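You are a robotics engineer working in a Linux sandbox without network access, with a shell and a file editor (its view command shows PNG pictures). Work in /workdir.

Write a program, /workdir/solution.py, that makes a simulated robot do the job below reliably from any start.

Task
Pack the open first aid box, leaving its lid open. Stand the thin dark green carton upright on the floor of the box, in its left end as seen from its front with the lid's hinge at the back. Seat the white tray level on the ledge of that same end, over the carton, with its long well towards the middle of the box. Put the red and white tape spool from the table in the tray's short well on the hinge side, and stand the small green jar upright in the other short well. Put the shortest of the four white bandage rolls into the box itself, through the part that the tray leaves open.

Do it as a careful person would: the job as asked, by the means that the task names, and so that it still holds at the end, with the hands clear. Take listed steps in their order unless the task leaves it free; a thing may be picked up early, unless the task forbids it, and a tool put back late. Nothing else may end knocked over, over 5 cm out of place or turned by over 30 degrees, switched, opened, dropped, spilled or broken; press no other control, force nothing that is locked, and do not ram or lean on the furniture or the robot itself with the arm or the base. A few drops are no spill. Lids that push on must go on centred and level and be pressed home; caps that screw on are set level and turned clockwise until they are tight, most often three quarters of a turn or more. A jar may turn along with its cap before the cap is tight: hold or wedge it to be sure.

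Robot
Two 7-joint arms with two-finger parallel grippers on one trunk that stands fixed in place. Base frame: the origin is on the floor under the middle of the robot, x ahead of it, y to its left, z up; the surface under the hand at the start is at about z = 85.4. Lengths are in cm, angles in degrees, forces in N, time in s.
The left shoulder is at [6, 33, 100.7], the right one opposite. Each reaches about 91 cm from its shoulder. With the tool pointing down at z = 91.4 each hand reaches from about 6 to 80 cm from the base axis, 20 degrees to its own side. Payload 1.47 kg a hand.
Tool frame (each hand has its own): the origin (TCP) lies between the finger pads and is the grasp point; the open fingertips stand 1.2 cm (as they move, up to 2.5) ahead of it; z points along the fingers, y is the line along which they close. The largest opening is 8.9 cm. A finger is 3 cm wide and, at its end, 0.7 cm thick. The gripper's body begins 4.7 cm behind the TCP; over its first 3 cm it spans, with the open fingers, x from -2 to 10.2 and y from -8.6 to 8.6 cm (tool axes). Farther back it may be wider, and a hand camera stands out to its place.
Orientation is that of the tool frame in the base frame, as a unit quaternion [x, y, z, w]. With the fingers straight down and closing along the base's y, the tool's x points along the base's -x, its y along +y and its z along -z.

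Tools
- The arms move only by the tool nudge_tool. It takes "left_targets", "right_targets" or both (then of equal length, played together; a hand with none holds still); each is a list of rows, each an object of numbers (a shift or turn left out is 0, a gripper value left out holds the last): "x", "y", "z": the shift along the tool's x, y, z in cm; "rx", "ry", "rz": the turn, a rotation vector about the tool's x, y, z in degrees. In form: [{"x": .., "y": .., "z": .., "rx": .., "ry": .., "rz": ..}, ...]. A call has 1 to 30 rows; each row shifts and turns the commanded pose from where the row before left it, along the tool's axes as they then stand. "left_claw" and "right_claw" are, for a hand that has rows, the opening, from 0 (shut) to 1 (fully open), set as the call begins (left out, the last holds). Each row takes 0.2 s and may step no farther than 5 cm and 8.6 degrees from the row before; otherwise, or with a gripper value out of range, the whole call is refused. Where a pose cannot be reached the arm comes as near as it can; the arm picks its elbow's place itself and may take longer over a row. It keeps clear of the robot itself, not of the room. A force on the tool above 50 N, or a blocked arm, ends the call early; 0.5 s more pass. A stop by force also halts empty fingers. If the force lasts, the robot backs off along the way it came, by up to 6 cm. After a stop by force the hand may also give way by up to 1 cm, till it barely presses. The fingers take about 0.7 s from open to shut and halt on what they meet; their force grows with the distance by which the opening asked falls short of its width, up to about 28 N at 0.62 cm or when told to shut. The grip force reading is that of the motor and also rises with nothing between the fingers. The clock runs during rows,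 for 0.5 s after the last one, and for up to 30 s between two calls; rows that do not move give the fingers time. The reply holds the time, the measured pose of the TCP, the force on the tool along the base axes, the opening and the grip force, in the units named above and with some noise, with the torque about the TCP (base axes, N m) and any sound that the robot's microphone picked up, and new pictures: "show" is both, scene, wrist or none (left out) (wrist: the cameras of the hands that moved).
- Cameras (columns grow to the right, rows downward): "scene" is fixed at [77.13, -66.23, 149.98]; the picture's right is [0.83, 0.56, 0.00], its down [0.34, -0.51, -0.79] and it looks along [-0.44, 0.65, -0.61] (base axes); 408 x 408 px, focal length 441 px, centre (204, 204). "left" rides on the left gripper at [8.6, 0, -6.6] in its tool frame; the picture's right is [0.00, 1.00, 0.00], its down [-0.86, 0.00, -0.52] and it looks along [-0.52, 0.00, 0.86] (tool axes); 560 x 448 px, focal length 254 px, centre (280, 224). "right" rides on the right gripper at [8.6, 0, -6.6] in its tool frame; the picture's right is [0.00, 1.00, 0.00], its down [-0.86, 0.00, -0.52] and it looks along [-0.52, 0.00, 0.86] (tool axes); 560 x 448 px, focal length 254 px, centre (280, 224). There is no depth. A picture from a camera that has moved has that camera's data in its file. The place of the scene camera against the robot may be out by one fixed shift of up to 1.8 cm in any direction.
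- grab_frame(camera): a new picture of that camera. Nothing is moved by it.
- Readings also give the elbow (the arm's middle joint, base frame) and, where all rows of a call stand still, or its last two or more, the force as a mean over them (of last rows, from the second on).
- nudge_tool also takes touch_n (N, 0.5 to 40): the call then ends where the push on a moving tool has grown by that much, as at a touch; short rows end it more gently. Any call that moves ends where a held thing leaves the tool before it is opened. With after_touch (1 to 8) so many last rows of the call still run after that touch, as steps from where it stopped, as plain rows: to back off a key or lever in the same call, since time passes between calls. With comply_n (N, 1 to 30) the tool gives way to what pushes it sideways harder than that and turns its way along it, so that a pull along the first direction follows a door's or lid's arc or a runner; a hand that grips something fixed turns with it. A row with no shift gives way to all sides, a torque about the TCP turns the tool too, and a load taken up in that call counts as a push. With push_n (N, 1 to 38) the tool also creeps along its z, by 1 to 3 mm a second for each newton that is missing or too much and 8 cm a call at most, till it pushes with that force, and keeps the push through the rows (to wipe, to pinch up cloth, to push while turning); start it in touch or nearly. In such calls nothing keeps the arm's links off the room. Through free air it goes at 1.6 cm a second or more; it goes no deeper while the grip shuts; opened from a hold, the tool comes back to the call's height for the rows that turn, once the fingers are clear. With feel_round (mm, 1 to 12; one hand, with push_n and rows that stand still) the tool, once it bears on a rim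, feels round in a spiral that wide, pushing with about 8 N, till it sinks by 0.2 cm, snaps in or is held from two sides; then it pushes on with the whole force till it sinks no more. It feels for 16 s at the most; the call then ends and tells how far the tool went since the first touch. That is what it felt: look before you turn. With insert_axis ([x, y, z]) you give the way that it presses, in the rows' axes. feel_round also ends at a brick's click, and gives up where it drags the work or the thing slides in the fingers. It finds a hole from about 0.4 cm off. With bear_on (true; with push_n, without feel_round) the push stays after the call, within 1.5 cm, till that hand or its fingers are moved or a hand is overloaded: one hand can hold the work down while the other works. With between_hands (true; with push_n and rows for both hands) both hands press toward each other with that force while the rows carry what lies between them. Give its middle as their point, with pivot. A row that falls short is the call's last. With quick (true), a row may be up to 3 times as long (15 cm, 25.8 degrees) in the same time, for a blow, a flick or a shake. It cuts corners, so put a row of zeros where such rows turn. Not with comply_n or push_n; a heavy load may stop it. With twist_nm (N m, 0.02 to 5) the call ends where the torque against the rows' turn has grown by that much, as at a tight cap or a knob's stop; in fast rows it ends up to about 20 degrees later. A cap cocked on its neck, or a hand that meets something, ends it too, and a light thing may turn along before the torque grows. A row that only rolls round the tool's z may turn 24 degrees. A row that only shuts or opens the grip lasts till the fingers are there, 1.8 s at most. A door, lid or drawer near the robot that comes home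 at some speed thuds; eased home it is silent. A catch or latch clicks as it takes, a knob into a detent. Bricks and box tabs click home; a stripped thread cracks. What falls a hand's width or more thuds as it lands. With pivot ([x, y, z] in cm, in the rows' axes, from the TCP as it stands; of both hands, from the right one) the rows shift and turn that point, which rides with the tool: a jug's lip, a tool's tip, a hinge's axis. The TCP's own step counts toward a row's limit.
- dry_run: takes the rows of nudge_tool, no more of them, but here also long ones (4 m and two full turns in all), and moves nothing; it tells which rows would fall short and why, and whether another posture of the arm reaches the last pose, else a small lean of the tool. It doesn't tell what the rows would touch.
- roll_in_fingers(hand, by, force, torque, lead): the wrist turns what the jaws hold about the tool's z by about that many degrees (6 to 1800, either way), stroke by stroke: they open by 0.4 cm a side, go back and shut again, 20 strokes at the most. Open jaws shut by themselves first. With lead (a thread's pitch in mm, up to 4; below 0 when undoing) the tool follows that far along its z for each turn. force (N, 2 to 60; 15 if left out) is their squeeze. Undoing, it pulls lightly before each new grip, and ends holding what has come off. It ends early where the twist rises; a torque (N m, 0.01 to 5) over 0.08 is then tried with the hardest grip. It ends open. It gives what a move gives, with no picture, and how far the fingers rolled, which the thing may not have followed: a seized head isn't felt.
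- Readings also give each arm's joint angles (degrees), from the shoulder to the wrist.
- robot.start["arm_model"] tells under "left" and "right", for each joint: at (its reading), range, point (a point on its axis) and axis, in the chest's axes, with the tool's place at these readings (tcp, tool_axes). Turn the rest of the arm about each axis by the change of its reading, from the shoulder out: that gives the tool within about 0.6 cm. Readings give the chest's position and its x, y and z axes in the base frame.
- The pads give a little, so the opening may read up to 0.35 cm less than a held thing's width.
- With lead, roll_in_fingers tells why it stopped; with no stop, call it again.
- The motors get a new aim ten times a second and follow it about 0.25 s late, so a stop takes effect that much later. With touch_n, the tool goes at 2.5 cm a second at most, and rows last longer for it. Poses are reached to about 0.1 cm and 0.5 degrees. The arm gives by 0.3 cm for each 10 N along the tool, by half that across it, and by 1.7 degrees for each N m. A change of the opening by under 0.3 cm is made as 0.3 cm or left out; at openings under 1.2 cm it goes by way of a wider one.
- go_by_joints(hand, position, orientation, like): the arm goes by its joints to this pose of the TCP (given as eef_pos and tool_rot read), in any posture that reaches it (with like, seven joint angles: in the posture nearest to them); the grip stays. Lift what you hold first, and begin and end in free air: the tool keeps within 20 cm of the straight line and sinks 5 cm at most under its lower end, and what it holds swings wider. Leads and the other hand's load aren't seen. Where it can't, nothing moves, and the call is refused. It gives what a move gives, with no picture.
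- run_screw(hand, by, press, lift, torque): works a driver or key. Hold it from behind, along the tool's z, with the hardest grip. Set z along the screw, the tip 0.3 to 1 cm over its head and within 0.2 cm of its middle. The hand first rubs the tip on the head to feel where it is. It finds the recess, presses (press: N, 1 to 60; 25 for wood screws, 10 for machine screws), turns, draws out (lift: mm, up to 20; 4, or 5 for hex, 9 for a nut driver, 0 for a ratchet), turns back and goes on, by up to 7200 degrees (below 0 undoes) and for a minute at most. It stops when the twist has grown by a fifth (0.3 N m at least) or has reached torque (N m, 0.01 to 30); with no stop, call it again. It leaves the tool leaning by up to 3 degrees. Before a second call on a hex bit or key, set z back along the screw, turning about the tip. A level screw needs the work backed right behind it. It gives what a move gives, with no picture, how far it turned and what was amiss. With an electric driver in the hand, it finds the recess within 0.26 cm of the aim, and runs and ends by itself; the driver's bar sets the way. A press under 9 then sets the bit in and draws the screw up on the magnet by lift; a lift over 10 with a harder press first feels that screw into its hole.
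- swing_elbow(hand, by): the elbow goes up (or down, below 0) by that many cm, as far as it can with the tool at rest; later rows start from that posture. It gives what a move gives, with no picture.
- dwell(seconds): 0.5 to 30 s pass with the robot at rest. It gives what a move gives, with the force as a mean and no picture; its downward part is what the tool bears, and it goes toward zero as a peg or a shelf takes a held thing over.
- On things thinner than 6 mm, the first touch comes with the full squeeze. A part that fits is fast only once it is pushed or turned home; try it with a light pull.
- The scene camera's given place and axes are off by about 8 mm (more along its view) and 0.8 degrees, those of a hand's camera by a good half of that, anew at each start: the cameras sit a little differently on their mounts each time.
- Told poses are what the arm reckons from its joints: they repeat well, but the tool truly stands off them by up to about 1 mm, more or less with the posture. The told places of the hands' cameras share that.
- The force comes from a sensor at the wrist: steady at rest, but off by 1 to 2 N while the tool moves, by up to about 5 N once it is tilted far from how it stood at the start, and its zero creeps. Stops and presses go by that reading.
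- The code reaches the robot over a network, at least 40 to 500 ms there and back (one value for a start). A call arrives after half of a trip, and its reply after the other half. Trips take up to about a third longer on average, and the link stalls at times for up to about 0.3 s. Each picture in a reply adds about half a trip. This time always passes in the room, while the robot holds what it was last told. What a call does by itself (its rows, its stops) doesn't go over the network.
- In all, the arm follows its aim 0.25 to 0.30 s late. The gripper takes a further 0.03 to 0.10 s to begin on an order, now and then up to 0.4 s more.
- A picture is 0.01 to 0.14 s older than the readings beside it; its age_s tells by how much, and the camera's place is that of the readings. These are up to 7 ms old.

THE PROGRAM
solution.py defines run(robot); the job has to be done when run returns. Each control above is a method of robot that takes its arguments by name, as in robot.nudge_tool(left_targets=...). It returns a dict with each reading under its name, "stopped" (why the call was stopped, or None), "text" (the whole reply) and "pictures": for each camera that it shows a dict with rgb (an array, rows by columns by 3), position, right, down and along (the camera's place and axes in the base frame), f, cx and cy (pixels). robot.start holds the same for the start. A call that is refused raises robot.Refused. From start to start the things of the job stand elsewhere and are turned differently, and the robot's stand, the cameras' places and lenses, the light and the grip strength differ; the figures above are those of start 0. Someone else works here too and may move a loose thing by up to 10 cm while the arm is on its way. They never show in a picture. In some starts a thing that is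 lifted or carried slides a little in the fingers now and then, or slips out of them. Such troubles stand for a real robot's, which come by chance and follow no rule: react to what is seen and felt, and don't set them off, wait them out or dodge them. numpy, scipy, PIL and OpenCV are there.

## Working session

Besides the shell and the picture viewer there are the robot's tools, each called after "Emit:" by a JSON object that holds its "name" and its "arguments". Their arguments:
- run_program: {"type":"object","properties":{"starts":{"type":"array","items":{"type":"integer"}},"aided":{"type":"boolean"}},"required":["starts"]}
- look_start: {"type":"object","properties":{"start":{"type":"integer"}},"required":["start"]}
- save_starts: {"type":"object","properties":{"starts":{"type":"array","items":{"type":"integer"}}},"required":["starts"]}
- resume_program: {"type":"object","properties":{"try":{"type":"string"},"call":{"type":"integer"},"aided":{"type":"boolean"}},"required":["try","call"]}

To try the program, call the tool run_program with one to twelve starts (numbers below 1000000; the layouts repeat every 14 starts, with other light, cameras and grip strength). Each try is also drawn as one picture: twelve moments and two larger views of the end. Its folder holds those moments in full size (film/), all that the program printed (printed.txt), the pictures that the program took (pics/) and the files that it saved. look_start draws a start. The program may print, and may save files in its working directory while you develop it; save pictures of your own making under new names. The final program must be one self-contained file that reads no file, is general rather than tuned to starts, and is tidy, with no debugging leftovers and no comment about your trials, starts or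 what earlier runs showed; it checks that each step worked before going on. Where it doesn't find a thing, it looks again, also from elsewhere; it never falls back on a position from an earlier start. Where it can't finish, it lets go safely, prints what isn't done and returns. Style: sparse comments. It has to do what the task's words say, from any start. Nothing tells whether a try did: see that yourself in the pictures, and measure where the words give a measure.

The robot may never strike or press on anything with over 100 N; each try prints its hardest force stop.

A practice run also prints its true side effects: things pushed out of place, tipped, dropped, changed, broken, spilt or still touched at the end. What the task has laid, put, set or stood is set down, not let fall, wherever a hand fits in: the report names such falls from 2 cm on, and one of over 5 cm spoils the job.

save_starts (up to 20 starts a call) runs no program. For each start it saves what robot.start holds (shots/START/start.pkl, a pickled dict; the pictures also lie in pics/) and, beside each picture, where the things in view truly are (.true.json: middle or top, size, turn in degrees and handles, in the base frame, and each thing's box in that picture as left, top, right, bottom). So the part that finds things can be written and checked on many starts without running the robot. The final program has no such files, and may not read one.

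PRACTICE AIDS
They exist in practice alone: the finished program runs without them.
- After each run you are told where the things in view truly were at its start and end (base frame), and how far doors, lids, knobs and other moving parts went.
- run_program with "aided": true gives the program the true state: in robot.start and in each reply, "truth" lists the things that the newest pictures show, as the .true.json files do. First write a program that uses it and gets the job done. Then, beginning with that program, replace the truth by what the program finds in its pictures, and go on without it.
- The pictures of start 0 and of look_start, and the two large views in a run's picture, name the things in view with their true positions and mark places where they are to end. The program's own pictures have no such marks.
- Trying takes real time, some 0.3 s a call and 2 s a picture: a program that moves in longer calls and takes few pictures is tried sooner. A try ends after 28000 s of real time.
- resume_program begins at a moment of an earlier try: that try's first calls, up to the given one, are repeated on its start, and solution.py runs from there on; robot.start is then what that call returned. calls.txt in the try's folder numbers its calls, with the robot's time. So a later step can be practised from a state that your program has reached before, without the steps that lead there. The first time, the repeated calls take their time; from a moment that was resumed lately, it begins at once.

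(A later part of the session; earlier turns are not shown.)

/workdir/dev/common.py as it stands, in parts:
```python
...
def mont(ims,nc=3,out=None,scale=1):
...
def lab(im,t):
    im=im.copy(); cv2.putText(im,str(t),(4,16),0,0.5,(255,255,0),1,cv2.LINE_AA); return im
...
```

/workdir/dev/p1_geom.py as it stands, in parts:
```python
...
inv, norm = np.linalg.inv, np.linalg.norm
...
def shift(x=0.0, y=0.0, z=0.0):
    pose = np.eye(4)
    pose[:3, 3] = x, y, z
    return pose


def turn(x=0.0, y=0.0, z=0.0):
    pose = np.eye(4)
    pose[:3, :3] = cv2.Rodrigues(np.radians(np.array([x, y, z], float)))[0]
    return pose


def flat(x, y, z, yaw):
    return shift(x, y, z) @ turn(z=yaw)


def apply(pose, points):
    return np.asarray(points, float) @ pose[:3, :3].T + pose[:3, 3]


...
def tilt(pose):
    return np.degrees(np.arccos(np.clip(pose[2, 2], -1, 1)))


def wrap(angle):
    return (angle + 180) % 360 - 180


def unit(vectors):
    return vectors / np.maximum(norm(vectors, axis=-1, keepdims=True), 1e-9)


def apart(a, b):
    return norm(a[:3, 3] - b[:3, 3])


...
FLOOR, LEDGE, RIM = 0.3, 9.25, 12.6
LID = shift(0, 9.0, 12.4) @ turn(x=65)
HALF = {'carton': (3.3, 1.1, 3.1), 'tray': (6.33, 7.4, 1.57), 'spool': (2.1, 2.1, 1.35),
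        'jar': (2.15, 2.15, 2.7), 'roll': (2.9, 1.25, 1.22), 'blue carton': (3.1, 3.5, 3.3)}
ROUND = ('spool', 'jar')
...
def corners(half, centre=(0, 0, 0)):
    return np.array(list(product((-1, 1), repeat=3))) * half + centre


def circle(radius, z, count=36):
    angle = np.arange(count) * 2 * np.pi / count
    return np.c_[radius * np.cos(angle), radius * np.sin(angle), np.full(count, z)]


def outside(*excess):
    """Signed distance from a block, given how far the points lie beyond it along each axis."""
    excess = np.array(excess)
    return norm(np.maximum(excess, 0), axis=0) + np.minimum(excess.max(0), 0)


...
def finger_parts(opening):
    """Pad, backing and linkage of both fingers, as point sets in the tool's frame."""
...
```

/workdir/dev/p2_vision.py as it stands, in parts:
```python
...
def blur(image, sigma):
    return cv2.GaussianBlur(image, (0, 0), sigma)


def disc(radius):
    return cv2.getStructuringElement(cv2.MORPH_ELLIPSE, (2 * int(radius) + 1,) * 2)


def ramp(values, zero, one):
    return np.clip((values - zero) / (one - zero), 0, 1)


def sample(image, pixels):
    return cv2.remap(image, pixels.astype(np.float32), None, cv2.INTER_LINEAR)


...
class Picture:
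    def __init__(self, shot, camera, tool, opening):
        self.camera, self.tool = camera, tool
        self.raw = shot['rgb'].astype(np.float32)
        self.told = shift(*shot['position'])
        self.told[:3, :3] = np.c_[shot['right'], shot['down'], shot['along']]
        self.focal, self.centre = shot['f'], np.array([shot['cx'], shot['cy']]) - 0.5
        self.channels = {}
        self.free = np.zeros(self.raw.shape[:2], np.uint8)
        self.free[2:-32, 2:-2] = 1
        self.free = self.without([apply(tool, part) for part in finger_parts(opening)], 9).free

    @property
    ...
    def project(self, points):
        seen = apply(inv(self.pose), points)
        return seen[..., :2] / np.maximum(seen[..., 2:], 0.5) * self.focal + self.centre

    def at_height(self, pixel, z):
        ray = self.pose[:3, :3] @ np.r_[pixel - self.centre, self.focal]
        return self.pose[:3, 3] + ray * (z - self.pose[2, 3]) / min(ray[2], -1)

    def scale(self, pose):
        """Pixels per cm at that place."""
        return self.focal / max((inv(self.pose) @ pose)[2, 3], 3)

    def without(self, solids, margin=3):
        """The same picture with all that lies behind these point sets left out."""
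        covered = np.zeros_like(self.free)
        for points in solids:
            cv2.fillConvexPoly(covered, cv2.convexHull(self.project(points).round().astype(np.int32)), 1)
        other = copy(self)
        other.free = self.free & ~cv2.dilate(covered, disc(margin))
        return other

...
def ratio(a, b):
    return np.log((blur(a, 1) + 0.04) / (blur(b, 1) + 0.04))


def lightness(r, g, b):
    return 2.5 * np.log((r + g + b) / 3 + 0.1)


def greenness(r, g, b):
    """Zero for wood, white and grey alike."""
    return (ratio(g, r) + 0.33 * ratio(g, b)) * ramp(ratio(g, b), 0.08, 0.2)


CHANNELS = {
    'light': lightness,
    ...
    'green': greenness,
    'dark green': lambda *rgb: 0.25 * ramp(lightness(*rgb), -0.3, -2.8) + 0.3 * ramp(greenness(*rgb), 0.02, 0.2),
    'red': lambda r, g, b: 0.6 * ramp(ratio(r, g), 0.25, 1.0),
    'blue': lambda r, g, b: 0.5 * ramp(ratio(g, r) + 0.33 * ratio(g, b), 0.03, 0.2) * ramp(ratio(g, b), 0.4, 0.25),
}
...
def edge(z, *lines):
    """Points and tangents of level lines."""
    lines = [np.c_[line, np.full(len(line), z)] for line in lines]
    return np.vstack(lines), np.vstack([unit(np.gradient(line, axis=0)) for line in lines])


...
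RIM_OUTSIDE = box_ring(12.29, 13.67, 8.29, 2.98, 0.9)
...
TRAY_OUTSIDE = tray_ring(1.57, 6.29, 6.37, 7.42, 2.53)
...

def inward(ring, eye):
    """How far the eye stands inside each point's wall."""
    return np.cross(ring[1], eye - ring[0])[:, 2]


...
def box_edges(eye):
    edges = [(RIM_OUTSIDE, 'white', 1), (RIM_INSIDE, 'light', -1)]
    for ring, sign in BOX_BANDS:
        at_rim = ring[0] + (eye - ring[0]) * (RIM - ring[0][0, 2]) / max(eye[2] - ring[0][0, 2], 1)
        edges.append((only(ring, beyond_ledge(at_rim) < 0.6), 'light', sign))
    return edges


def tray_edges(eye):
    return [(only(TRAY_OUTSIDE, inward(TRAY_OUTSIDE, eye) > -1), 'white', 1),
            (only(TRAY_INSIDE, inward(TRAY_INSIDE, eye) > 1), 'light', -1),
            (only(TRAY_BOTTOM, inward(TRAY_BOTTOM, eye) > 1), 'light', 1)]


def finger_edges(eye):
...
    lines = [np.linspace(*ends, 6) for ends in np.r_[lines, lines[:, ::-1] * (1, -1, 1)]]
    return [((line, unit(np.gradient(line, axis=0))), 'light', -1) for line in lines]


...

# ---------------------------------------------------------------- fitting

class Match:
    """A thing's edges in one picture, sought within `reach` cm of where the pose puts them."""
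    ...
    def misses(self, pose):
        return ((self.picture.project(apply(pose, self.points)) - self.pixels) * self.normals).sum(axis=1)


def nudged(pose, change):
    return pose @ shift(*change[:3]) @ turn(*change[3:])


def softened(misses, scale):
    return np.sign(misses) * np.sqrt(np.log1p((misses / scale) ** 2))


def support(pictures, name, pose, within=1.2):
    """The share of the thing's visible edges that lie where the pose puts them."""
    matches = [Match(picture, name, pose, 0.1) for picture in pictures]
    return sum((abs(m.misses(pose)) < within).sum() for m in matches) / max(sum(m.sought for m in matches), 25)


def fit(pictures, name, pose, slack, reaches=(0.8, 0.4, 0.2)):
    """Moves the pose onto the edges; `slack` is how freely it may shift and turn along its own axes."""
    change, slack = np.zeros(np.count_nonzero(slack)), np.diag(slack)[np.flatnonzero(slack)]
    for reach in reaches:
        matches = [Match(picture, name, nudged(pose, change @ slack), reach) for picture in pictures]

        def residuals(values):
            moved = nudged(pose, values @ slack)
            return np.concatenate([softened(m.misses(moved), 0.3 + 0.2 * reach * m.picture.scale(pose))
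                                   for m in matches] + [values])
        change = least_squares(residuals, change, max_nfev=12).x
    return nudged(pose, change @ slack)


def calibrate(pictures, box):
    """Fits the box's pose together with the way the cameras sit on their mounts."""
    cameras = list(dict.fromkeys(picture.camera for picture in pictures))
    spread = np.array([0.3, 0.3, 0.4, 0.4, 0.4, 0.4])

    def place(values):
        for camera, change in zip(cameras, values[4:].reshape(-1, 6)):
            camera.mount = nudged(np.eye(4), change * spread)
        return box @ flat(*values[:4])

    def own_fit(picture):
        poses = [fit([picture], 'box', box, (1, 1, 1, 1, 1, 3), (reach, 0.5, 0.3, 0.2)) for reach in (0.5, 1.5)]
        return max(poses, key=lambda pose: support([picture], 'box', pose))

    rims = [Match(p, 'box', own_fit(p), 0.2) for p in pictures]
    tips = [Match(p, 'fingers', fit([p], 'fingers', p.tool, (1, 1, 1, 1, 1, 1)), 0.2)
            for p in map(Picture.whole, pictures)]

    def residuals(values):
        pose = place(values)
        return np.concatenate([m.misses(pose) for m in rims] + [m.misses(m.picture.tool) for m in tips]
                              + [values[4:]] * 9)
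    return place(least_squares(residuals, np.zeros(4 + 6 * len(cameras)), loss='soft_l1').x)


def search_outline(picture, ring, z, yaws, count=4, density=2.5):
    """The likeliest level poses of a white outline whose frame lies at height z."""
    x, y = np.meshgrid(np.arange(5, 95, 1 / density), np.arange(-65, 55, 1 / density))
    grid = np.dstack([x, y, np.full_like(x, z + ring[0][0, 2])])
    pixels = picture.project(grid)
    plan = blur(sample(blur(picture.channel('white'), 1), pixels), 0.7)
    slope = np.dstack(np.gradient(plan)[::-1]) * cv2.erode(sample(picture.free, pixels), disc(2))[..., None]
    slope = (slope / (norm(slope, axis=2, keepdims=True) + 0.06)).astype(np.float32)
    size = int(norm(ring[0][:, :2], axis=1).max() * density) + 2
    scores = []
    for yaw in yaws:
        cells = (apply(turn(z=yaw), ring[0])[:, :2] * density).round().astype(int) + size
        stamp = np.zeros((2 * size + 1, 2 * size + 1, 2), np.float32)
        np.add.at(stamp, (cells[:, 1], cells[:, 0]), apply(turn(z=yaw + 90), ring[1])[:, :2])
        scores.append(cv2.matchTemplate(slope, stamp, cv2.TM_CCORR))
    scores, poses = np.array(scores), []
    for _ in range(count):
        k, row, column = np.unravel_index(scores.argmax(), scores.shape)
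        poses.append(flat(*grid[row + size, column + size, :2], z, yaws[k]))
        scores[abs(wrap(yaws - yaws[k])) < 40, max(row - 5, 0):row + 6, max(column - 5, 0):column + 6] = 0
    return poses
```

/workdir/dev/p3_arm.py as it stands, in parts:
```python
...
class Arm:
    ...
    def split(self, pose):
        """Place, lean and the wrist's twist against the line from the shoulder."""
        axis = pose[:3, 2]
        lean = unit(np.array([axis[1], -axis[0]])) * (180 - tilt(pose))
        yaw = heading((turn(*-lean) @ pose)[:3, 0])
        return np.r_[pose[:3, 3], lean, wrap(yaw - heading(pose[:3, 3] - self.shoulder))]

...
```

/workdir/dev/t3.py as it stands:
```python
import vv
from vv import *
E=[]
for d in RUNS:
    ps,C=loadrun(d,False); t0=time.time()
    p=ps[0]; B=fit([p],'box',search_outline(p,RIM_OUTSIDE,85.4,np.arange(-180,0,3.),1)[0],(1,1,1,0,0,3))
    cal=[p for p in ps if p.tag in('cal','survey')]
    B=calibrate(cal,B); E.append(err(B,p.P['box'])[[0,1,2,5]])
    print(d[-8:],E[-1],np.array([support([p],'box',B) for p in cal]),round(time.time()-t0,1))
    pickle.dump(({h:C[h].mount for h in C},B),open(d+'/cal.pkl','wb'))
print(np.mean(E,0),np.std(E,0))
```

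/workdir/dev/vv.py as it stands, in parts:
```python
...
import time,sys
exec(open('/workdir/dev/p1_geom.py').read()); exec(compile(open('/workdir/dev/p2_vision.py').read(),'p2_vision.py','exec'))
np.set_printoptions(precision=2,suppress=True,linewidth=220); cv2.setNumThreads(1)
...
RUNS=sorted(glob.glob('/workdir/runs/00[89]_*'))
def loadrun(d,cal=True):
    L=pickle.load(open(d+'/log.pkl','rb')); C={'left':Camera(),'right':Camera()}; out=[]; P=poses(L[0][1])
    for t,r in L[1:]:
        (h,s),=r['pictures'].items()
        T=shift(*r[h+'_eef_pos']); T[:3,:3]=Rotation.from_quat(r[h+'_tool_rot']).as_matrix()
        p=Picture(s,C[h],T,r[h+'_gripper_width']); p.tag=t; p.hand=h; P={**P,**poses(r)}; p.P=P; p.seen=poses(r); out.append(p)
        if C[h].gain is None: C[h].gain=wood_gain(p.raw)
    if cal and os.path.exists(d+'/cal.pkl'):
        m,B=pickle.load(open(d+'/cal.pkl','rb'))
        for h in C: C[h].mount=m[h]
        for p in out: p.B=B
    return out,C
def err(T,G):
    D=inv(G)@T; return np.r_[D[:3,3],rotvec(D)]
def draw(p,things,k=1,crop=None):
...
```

View /workdir/dev/v/a.png

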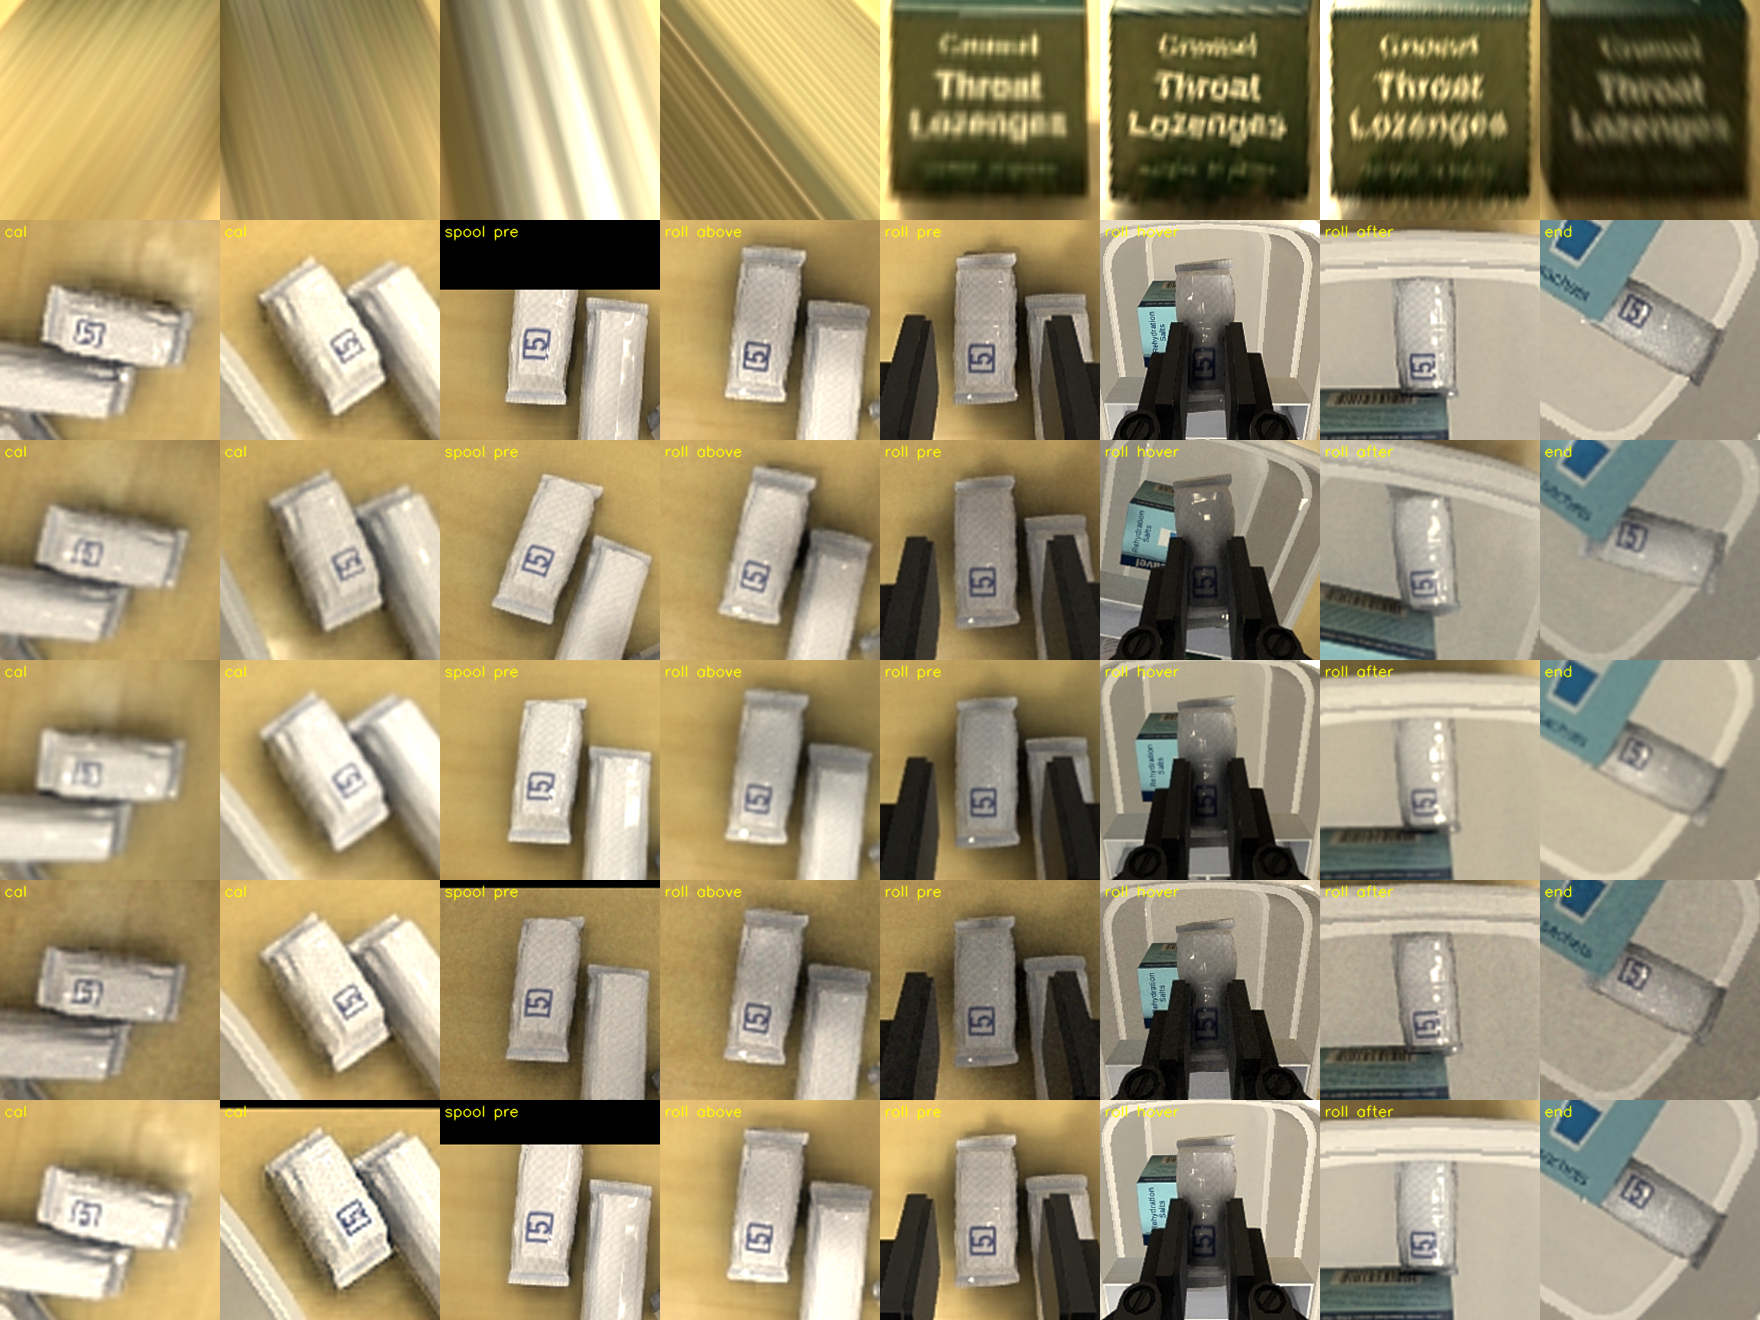

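```bash
cd /workdir/dev; python3 - <<'E'
s=open('p1_geom.py').read()
s=s.replace("'roll': (2.9, 1.25, 1.22)","'roll': (3.35, 1.3, 1.22)")
open('p1_geom.py','w').write(s)
s=open('p2_vision.py').read()
s=s.replace("""0.5 * ramp(ratio(g, r) + 0.33 * ratio(g, b), 0.03, 0.2) * ramp(ratio(g, b), 0.4, 0.25),""","""0.5 * ramp(ratio(b, r), -0.04, 0.2) * ramp(g, 0.1, 0.2),
    'tint': lambda r, g, b: ratio(b, r),""")
a=s.index("def finger_edges(eye)"); b=s.index("# ---------------------------------------------------------------- fitting")
s=s[:a]+'''def rectangle(z, length, width):
    ends = np.array([(1, -1), (1, 1), (-1, 1), (-1, -1), (1, -1)]) * (length, width)
    return edge(z, *(np.linspace(a, b, 14)[1:-1] for a, b in zip(ends, ends[1:])))


def finger_edges():
    lines = np.array([[(-1.4, -4.44, -1.8), (-1.4, -4.44, 0.8)], [(-1.1, -4.5, 1.1), (1.1, -4.5, 1.1)],
                      [(1.45, -4.7, 1.1), (1.45, -5.0, 1.1)], [(1.45, -5.24, 0.9), (1.45, -5.24, 0.2)]])
    lines = [np.linspace(*ends, 6) for ends in np.r_[lines, lines[:, ::-1] * (1, -1, 1)]]
    return [((line, unit(np.gradient(line, axis=0))), 'light', -1) for line in lines]


def silhouette(vertices, eye, count=56):
    right = unit(np.cross((0.01, 0.02, 1), eye))
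    seen = (vertices - eye) @ np.c_[right, np.cross(unit(eye), right), -unit(eye)]
    seen = (seen[:, :2] / np.maximum(seen[:, 2:], 0.5)).astype(np.float32)
    order = cv2.convexHull(seen, returnPoints=False).ravel()
    order = np.r_[order, order[0]]
    length = np.r_[0, np.cumsum(norm(np.diff(seen[order], axis=0), axis=1))]
    place = np.interp((np.arange(count) + 0.5) / count * length[-1], length, np.arange(len(order)))
    start, end = vertices[order[place.astype(int)]], vertices[order[place.astype(int) + 1]]
    return start + (end - start) * (place % 1)[:, None], unit(end - start)


def edges_of(name, eye):
    """Outlines of a thing as seen from the eye, each with its channel and sign."""
    if name == 'fingers':
        return finger_edges()
    if name == 'box':
        return box_edges(eye)
    if name == 'tray':
        return tray_edges(eye)
    if name == 'blue carton':
        return [(rectangle(3.3, 3.1, 3.5), 'blue', 1)]
    solid = circle(1.85, np.copysign(1.35, eye[2])) if name == 'spool' else SOLID[name]
    return [(silhouette(solid, eye), COLOUR[name], 1)]


'''+s[b:]
s=s.replace('''    'tint': lambda r, g, b: ratio(b, r),
}
''','''    'tint': lambda r, g, b: ratio(b, r),
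}
COLOUR = {'carton': 'dark green', 'jar': 'dark green', 'spool': 'red', 'roll': 'white', 'tray': 'white',
          'blue carton': 'blue'}
''')
open('p2_vision.py','w').write(s)
s=open('p1_geom.py').read()
s=s.replace('''def outside(*excess):''','''SOLID = {name: np.array(list(product((-1, 0, 1), (-1, 0, 1), (-1, 1)))) * half for name, half in HALF.items()}
SOLID.update(
    box=corners((13.7, 8.3, RIM / 2), (0, 0, RIM / 2)),
    spool=np.r_[circle(2.1, -1.35), circle(2.1, 1.35)],
    jar=np.r_[circle(2.15, -2.6), circle(2.15, 0.7), circle(1.8, 2.7)],
    roll=np.r_[apply(turn(y=90), np.r_[circle(1.22, -2.3, 16), circle(1.22, 2.3, 16)]), corners((3.35, 1.3, 0.05))])


def outside(*excess):''')
open('p1_geom.py','w').write(s)
E
cat > t8.py <<'E'
from vv import *
from collections import defaultdict
R=defaultdict(list); rng=np.random.default_rng(0); bad=[]
for d in RUNS:
    ps,C=loadrun(d)
    for p in ps:
        n=p.tag.split()[0]
        if p.tag=='cal': n='blue carton'
        if n not in HALF or n not in p.seen: continue
        G=p.P[n]; T=fit([p],n,G@flat(*rng.normal(0,.2,2),0,rng.normal(0,3)),(1,1,0,0,0,10*(n not in ROUND)))
        e=err(T,G)[[0,1,5]]
        if n in ROUND: e=np.r_[p.tool[:2,:2].T@(T-G)[:2,3],0]
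        R[n+' '+p.tag.split()[-1]].append(np.r_[e,support([p],n,T),support([p],n,T,max(1.2,.12*p.scale(T)))])
        if d==RUNS[int(sys.argv[1])] and p.tag!='cal' or p is ps[1] and len(bad)<2: bad.append(lab(draw(p,[(n,T)],1.5 if n!='tray' else .7,(T,260)),p.tag))
for k,v in R.items(): v=np.array(v); print(f'{k:16}',v.mean(0),v.std(0)[:3],v.min(0)[3:])
mont(bad,7,'v/a.png')
E
python3 t8.py 11
```

```text
blue carton cal  [-0.08 -0.08 -0.33  0.85  0.85] [0.06 0.09 0.59] [0.48 0.48]
carton above     [ 0.01 -0.09  0.2   0.88  0.89] [0.05 0.42 0.37] [0.3  0.32]
carton pre       [-0.    0.02  0.02  0.74  0.81] [0.11 0.04 0.34] [0.48 0.57]
carton down      [-0.04  0.02  0.04  0.7   0.88] [0.15 0.04 0.32] [0.32 0.61]
carton hover     [ 0.   -0.09  2.87  0.53  0.7 ] [0.11 0.46 8.11] [0.35 0.57]
carton low       [-0.   -0.13 -0.88  0.54  0.74] [0.09 0.4  7.53] [0.34 0.45]
carton after     [-0.02  0.   -0.19  0.81  0.81] [0.08 0.04 1.01] [0.52 0.52]
tray above       [-0.03  0.02 -0.02  0.87  0.88] [0.05 0.05 0.33] [0.82 0.82]
tray pre         [-0.03  0.02 -0.05  0.83  0.87] [0.05 0.05 0.31] [0.71 0.74]
tray down        [ 0.    0.02 -0.02  0.63  0.83] [0.07 0.05 0.41] [0.47 0.67]
tray hover       [-0.04  0.01  0.02  0.54  0.75] [0.09 0.07 0.45] [0.32 0.54]
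tray low         [ 0.02  0.02 -0.3   0.5   0.68] [0.07 0.05 0.88] [0.21 0.45]
tray after       [-0.04  0.02  0.09  0.6   0.67] [0.07 0.04 0.19] [0.49 0.59]
spool above      [-0.06 -0.01  0.    0.58  0.68] [0.05 0.05 0.  ] [0.41 0.45]
spool pre        [-0.04 -0.02  0.    0.76  0.9 ] [0.05 0.06 0.  ] [0.45 0.5 ]
spool down       [-0.03 -0.01  0.    0.92  0.99] [0.04 0.06 0.  ] [0.48 0.89]
spool hover      [-0.02 -0.    0.    0.81  0.97] [0.04 0.06 0.  ] [0.45 0.77]
spool low        [-0.03  0.    0.    0.83  0.98] [0.04 0.07 0.  ] [0.52 0.84]
spool after      [-0.04 -0.02  0.    0.79  0.92] [0.04 0.05 0.  ] [0.43 0.54]
jar above        [-0.12  0.01  0.    0.52  0.55] [0.06 0.05 0.  ] [0.41 0.46]
jar pre          [ 0.07 -0.    0.    0.63  0.7 ] [0.05 0.04 0.  ] [0.38 0.48]
jar down         [-0.02 -0.    0.    0.47  0.61] [0.12 0.05 0.  ] [0.35 0.43]
jar hover        [-0.05 -0.    0.    0.47  0.64] [0.12 0.08 0.  ] [0.24 0.4 ]
jar low          [ 0.02 -0.02  0.    0.51  0.65] [0.09 0.09 0.  ] [0.24 0.4 ]
jar after        [-0.06 -0.04  0.    0.53  0.64] [0.1  0.04 0.  ] [0.41 0.5 ]
roll above       [-0.04 -0.27  0.86  0.71  0.71] [0.05 0.06 0.75] [0.62 0.62]
roll pre         [-0.05 -0.21  0.91  0.67  0.74] [0.06 0.11 0.75] [0.53 0.57]
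roll down        [-0.04 -0.07  3.52  0.64  0.8 ] [0.05 0.07 1.59] [0.53 0.68]
roll hover       [-0.17  0.04  4.48  0.39  0.46] [0.16 0.13 1.77] [0.32 0.36]
roll low         [ 0.27  0.05 -3.34  0.29  0.29] [0.71 0.23 5.56] [0.04 0.08]
roll after       [0.53 0.27 0.97 0.39 0.39] [0.34 0.05 4.18] [0.3 0.3]
```

View /workdir/dev/v/a.png

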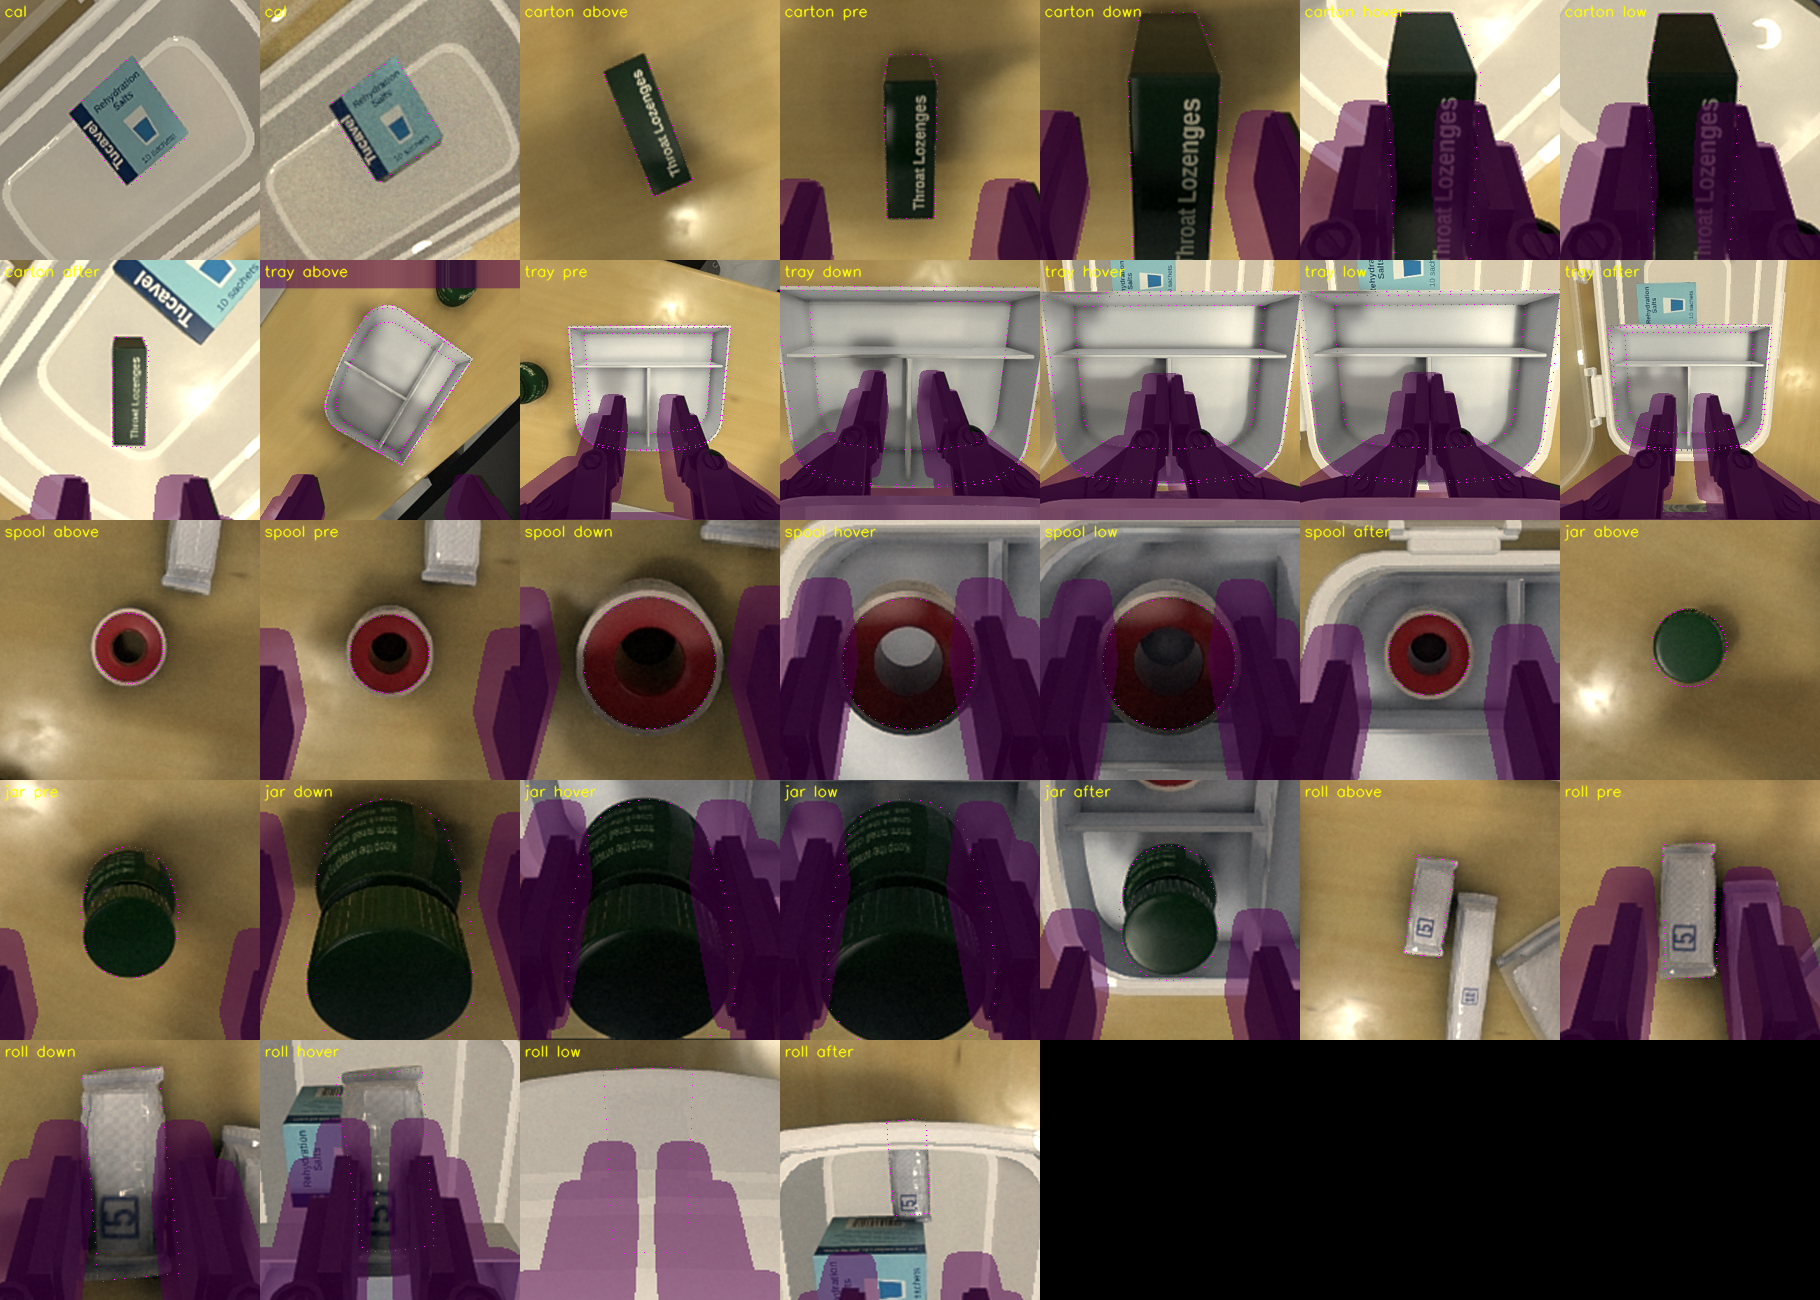

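```bash
cd /workdir/dev; python3 - <<'E'
s=open('p2_vision.py').read()
s=s.replace('''        self.channels = {}
        self.free = np.zeros(self.raw.shape[:2], np.uint8)
        self.free[2:-32, 2:-2] = 1
        self.free = self.without([apply(tool, part) for part in finger_parts(opening)], 9).free
''','''        self.fingers = [apply(tool, part) for part in finger_parts(opening)]
        self.channels = {}
        self.mask_hand()

    def mask_hand(self):
        self.free = np.zeros(self.raw.shape[:2], np.uint8)
        self.free[2:-32, 2:-2] = 1
        self.free = self.without(self.fingers, 4).free
''')
s=s.replace('''CHANNELS = {''','''def dark_green(r, g, b):
    """With the print filled in."""
    value = 0.35 * ramp((r + g + b) / 3, 0.7, 0.1) + 0.25 * ramp(greenness(r, g, b), 0.02, 0.3)
    return cv2.morphologyEx(value, cv2.MORPH_CLOSE, disc(5))


CHANNELS = {''').replace("lambda *rgb: 0.25 * ramp(lightness(*rgb), -0.3, -2.8) + 0.3 * ramp(greenness(*rgb), 0.02, 0.2)","dark_green")
s=s.replace("0.3 + 0.2 * reach * m.picture.scale(pose)","0.4 + 0.3 * reach * m.picture.scale(pose)")
open('p2_vision.py','w').write(s)
s=open('vv.py').read()
s=s.replace("for p in out: p.B=B","for p in out: p.B=B; p.mask_hand()")
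open('vv.py','w').write(s)
E
cat > t9.py <<'E'
from vv import *
D={n:[] for n in HALF}
for d in RUNS[::2]:
    ps,C=loadrun(d)
    for n in ('jar','spool','carton','roll'):
        q=[p for p in ps if p.tag in(n+' above',n+' pre')][-2:]; G=q[0].P[n]
        q+=[p for p in ps if p.tag=='cal' and n in p.seen and apart(p.P[n],G)<.1]
        D[n].append((q,fit(q,n,G,(1,1,0,0,0,10*(n not in ROUND)))))
def shape(n,x):
    if n=='jar': return np.r_[circle(x[0],x[1]),circle(x[0],x[2]),circle(x[3],x[4])]
    if n=='spool': return circle(x[0],x[1])
    if n=='carton': return corners(x[:3],(0,0,x[3]))
    return np.r_[apply(turn(y=90), np.r_[circle(x[0], -x[1], 16), circle(x[0], x[1], 16)]), corners((x[2], x[3], 0.05),(0,0,x[4]))]
for n,x0 in (('jar',[2.15,-2.6,.7,1.8,2.7]),('spool',[1.85,1.35]),('carton',[3.3,1.1,3.1,0]),('roll',[1.22,2.3,3.35,1.3,0])):
    M=[(Match(p,n,T,.3),T) for q,T in D[n] for p in q]
    def res(x):
        o=[]
        for m,T in M:
            h=cv2.convexHull(m.picture.project(apply(T,shape(n,x))).astype('f4'))
            o+=[cv2.pointPolygonTest(h,tuple(map(float,u)),True) for u in m.pixels]
        return np.array(o)
    r=least_squares(lambda y:res(y-10),np.array(x0)+10,loss='cauchy',diff_step=1e-3); print(n,r.x-10,np.median(abs(r.fun)),np.median(abs(res(np.array(x0)))))
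E
python3 t9.py
```

```text
jar [ 2.11 -2.17 -0.53  1.76  2.65] 0.32327889617375094 0.9949716454262254
spool [1.76 1.31] 0.4582053322986764 1.0114092818502542
carton [3.26 1.06 3.   0.04] 0.33477178624378845 0.6087807910088516
roll [ 1.35  1.95  3.34  1.41 -0.03] 0.4435915971327277 0.7640529403693328
```

```bash
cd /workdir/dev; python3 - <<'E'
s=open('p1_geom.py').read()
s=s.replace("np.r_[circle(2.15, -2.6), circle(2.15, 0.7), circle(1.8, 2.7)]","np.r_[circle(1.7, -2.7), circle(2.11, -2.15), circle(2.11, -0.3), circle(1.76, 2.65)]")
s=s.replace("circle(1.22, -2.3, 16), circle(1.22, 2.3, 16)]), corners((3.35, 1.3, 0.05))","circle(1.3, -2, 16), circle(1.3, 2, 16)]), corners((3.35, 1.4, 0.05))")
s=s.replace("'carton': (3.3, 1.1, 3.1)","'carton': (3.27, 1.08, 3.08)").replace("(3.35, 1.3, 1.22)","(3.35, 1.3, 1.25)")
open('p1_geom.py','w').write(s)
s=open('p2_vision.py').read()
s=s.replace("circle(1.85, np.copysign(1.35, eye[2]))","circle(1.77, np.copysign(1.31, eye[2]))")
a=s.index("def nudged("); b=s.index("def calibrate(")
s=s[:a]+'''def nudged(pose, change):
    """Shifts a pose along the base's axes and turns it about its own origin."""
    return shift(*pose[:3, 3] + change[:3]) @ turn(*change[3:]) @ shift(*-pose[:3, 3]) @ pose


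def softened(misses, scale):
    return np.sign(misses) * np.sqrt(np.log1p((misses / scale) ** 2))


def support(pictures, name, pose):
    """The share of the thing's visible edges that lie where the pose puts them."""
    matches = [Match(picture, name, pose, 0.2) for picture in pictures]
    hits = [m.points[abs(m.misses(pose)) < max(1.2, 0.13 * m.picture.scale(pose)), 0] for m in matches]
    hits, sought = np.concatenate(hits + [[]]), max(sum(m.sought for m in matches), 25)
    if name == 'roll':
        # A longer roll fits as well, but only at one end.
        return min(len(hits), 9 * (hits > 3.2).sum(), 9 * (hits < -3.2).sum()) / sought
    return len(hits) / sought


def fit(pictures, name, pose, slack=(1, 1, 0, 0, 0, 15), reaches=(0.8, 0.4, 0.2)):
    """Moves the pose onto the edges; `slack` is how freely it may shift and turn."""
    change, slack = np.zeros(np.count_nonzero(slack)), np.diag(slack)[np.flatnonzero(slack)]
    for reach in reaches:
        matches = [Match(picture, name, nudged(pose, change @ slack), reach) for picture in pictures]
        scales = [0.4 + 0.3 * reach * picture.scale(pose) for picture in pictures]

        def residuals(values):
            moved = nudged(pose, values @ slack)
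            return np.concatenate([softened(m.misses(moved), scale) for m, scale in zip(matches, scales)] + [values])
        change = least_squares(residuals, change, max_nfev=10, xtol=1e-3).x
    return nudged(pose, change @ slack)


'''+s[b:]
a=s.index("def search_outline")
s=s[:a]+'''# ---------------------------------------------------------------- finding

'''+s[a:]+'''

def search_blobs(picture, name, level, toppled):
    """Poses in which the thing could rest on that level, wherever its colour shows."""
    channel, threshold = {'spool': ('red', 0.2), 'blue carton': ('blue', 0.25)}.get(name, ('green', 0.07))
    mask = (blur(picture.channel(channel), 2.5) > threshold) & picture.free
    rests = [(HALF[name][2], turn(z=yaw)) for yaw in ((0,) if name in ROUND else range(0, 180, 30))]
    if toppled:
        rests += [(HALF[name][1], turn(z=yaw) @ turn(x=90)) for yaw in range(0, 360 if name == 'jar' else 180, 45)]
    poses = []
    for left, top, width, height, area in cv2.connectedComponentsWithStats(mask)[2][1:]:
        for above, rest in rests:
            pose = shift(*picture.at_height(np.array([left + width / 2, top + height / 2]), level + above)) @ rest
            if name == 'spool':
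                face = np.copysign(1.3, (inv(pose) @ picture.pose)[2, 3]) * pose[:3, 2]
                pose[:3, 3] = picture.at_height(picture.project(pose[:3, 3]), pose[2, 3] + face[2]) - face
            if 2.5 < area / picture.scale(pose) ** 2 < 130 and 15 < pose[0, 3] < 90 and abs(pose[1, 3]) < 60:
                poses.append(pose)
    return poses


def guesses(picture, name, level, toppled):
    if name == 'box':
        return search_outline(picture, RIM_OUTSIDE, level, np.arange(-180, 0, 3), 2)
    if name == 'tray':
        return search_outline(picture, TRAY_OUTSIDE, level + HALF[name][2], np.arange(0, 360, 5), 4)
    if name == 'roll':
        return search_outline(picture, rectangle(0, 3.35, 1.38), level + HALF[name][2], np.arange(-90, 90, 10), 4)
    return search_blobs(picture, name, level, toppled)


def find(pictures, name, levels, toppled=False):
    """The pose that explains the pictures best, or None if the thing is not in them."""
    tried, best, least = [], None, 0.55
    for picture, level in product(pictures, levels):
        for guess in guesses(picture, name, level, toppled):
            if any(apart(guess, other) < 1 and abs(guess - other)[:3, :3].max() < 0.1 for other in tried):
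                continue
            tried.append(guess)
            views = [p for p in pictures if p.shows(apply(guess, SOLID[name])) > 0.6]
            views = sorted(views, key=lambda p: apart(p.pose, guess))[:3]
            if views:
                pose = fit(views, name, guess, (1, 1, 0.1, 0, 0, 15), (1.4, 0.7, 0.3, 0.2))
                score = support(views, name, pose) - 0.08 * (tilt(pose) > 45) - 0.1 * (len(views) < len(pictures[:2]))
                if DEBUG is not None: DEBUG.append((score, pose))
                if score > least:
                    best, least = pose, score
    return best
DEBUG=None
'''
s=s.replace('''    def without(self''','''    def shows(self, points):
        return sample(self.free, self.project(points)[None]).mean()

    def without(self''')
open('p2_vision.py','w').write(s)
E
python3 t3.py | tail -1
cat > t10.py <<'E'
import vv
from vv import *
from multiprocessing import Pool
def one(d):
    ps,C=loadrun(d); z=ps[0].B[2,3]; o=[]
    for mode in(0,1):
      for n in HALF:
        if mode==0: q=[p for p in ps if p.tag in('cal','survey')]
        else: q=[p for p in ps if p.tag in(n+' above',n+' pre')][-2:]
        if not q: continue
        G=q[-1].P[n]; vv.DEBUG=[]; t0=time.time()
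        if n!='blue carton': q=[p.without([apply(p.B,SOLID['box'])]) for p in q]
        T=find(q,n,[z+.3*(n=='blue carton')],mode==1)
        def ok(T): return apart(T,G)<1 and tilt(T)<10 and (n in ROUND or abs(wrap(err(T,G)[5]*(1 if n=='tray' else 2)))<15)
        good=max([s for s,T in vv.DEBUG if ok(T)]+[0]); bad=max([s for s,T in vv.DEBUG if not ok(T)]+[0])
        o.append((f'{n} {mode}',np.r_[(T-G)[:3,3],0 if n in ROUND else wrap(2*err(T,G)[5])/2,good,bad,time.time()-t0] if T is not None else np.r_[9,9,9,9,good,bad,0]))
    return o
R=Pool(2).map(one,RUNS)
for i,(k,_) in enumerate(R[0]):
    v=np.array([r[i][1] for r in R]); print(f'{k:14}','maxerr',abs(v[:,:4]).max(0),'good',np.sort(v[:,4])[[0,1,7]],'bad',np.sort(v[:,5])[[7,-2,-1]],'margin',(v[:,4]-v[:,5]).min().round(2),'t',v[:,6].mean().round(1))
E
python3 t10.py
```

```text
[-0.02 -0.03  0.   -0.06] [0.04 0.04 0.04 0.23]
carton 0       maxerr [0.23 0.17 0.29 1.33] good [0.64 0.79 0.96] bad [0.34 0.5  0.5 ] margin 0.31 t 0.6
tray 0         maxerr [0.14 0.27 0.23 0.65] good [0.87 0.89 0.96] bad [0.67 0.76 0.79] margin 0.17 t 2.7
spool 0        maxerr [0.11 0.16 0.13 0.  ] good [0.85 0.95 1.  ] bad [0.19 0.21 0.24] margin 0.67 t 0.2
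jar 0          maxerr [0.06 0.23 0.28 0.  ] good [0.85 0.89 0.92] bad [0.24 0.35 0.41] margin 0.48 t 0.1
roll 0         maxerr [0.23 0.28 0.18 0.84] good [0.85 0.86 0.94] bad [0.45 0.55 0.57] margin 0.35 t 1.2
blue carton 0  maxerr [0.08 0.14 0.64 0.86] good [0.71 0.84 0.97] bad [0.48 0.53 0.6 ] margin 0.23 t 0.4
carton 1       maxerr [0.1  0.14 0.28 0.56] good [0.92 0.93 0.95] bad [0.21 0.62 0.65] margin 0.28 t 0.4
tray 1         maxerr [0.06 0.15 0.1  0.52] good [0.83 0.84 0.89] bad [0.55 0.58 0.65] margin 0.28 t 0.7
spool 1        maxerr [0.1  0.12 0.21 0.  ] good [1. 1. 1.] bad [0.18 0.2  0.2 ] margin 0.8 t 0.2
jar 1          maxerr [0.08 0.1  0.18 0.  ] good [0.94 0.96 0.98] bad [0.32 0.35 0.36] margin 0.62 t 0.2
roll 1         maxerr [0.16 0.33 0.15 0.82] good [0.94 0.97 0.99] bad [0.24 0.32 0.32] margin 0.65 t 0.3
```

```bash
cd /workdir/dev; python3 - <<'E'
s=open('p2_vision.py').read()
s=s.replace("(1, 1, 0.1, 0, 0, 15), (1.4, 0.7, 0.3, 0.2)","reaches=(1.4, 0.7, 0.3, 0.2)")
s=s.replace('''

def inward(''','''TRAY_DIVIDERS = edge(1.25, *(np.linspace(a, b, 22) for a, b in (
    ((2.82, -6.6), (2.82, 6.6)), ((2.58, 6.6), (2.58, -6.6)), ((2.2, 0.12), (-5.5, 0.12)), ((-5.5, -0.12), (2.2, -0.12)))))


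def inward(''')
s=s.replace("""eye) > 1), 'light', 1)]""","""eye) > 1), 'light', 1),
            (TRAY_DIVIDERS, 'light', 1)]""")
open('p2_vision.py','w').write(s)
E
cat > t9.py <<'E'
from vv import *
M=[]
for d in RUNS[::2]:
    ps,C=loadrun(d); n='tray'
    q=[p for p in ps if p.tag in(n+' above',n+' pre',n+' down')][-3:]; G=q[0].P[n]
    q+=[p for p in ps if p.tag in('cal','carton above') and n in p.seen and apart(p.P[n],G)<.1]
    T=fit(q,n,shift(z=ps[0].B[2,3]+1.57-G[2,3])@G); M+=[(Match(p,n,T,.25),T) for p in q]
for nm,sel,ax in (('x+',lambda X:X[:,0]==2.82,0),('x-',lambda X:X[:,0]==2.58,0),('y+',lambda X:X[:,1]==.12,1),('y-',lambda X:X[:,1]==-.12,1),('outy',lambda X:abs(X[:,1])==7.42,1),('iny',lambda X:abs(X[:,1])==7.2,1),('boty',lambda X:abs(X[:,1])==6.88,1),('outx',lambda X:X[:,0]==6.37,0),('inx',lambda X:X[:,0]==6.17,0),('botx',lambda X:X[:,0]==5.86,0)):
    def res(x):
        o=[]
        for m,T in M:
            k=sel(m.points); X=m.points[k].copy(); X[:,ax]+=x[0]*np.sign(X[:,ax]); X[:,2]+=x[1]
            o.append(((m.picture.project(apply(T,X))-m.pixels[k])*m.normals[k]).sum(1))
        return np.concatenate(o)
    r=least_squares(res,[0,0],loss='cauchy'); print(nm,r.x,len(r.fun),np.median(abs(r.fun)).round(2))
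E
python3 t9.py
```

```text
x+ [-0.06  0.07] 1009 0.35
x- [-0.03  0.07] 897 0.36
y+ [ 0.01 -0.12] 1137 0.38
y- [ 0.01 -0.14] 904 0.39
outy [ 0.03 -0.06] 1511 0.28
iny [-0.01  0.02] 1455 0.34
boty [ 0.02 -0.07] 1319 0.37
outx [ 0.05 -0.03] 684 0.34
inx [0.01 0.02] 492 0.3
botx [ 0.   -0.02] 522 0.3
```

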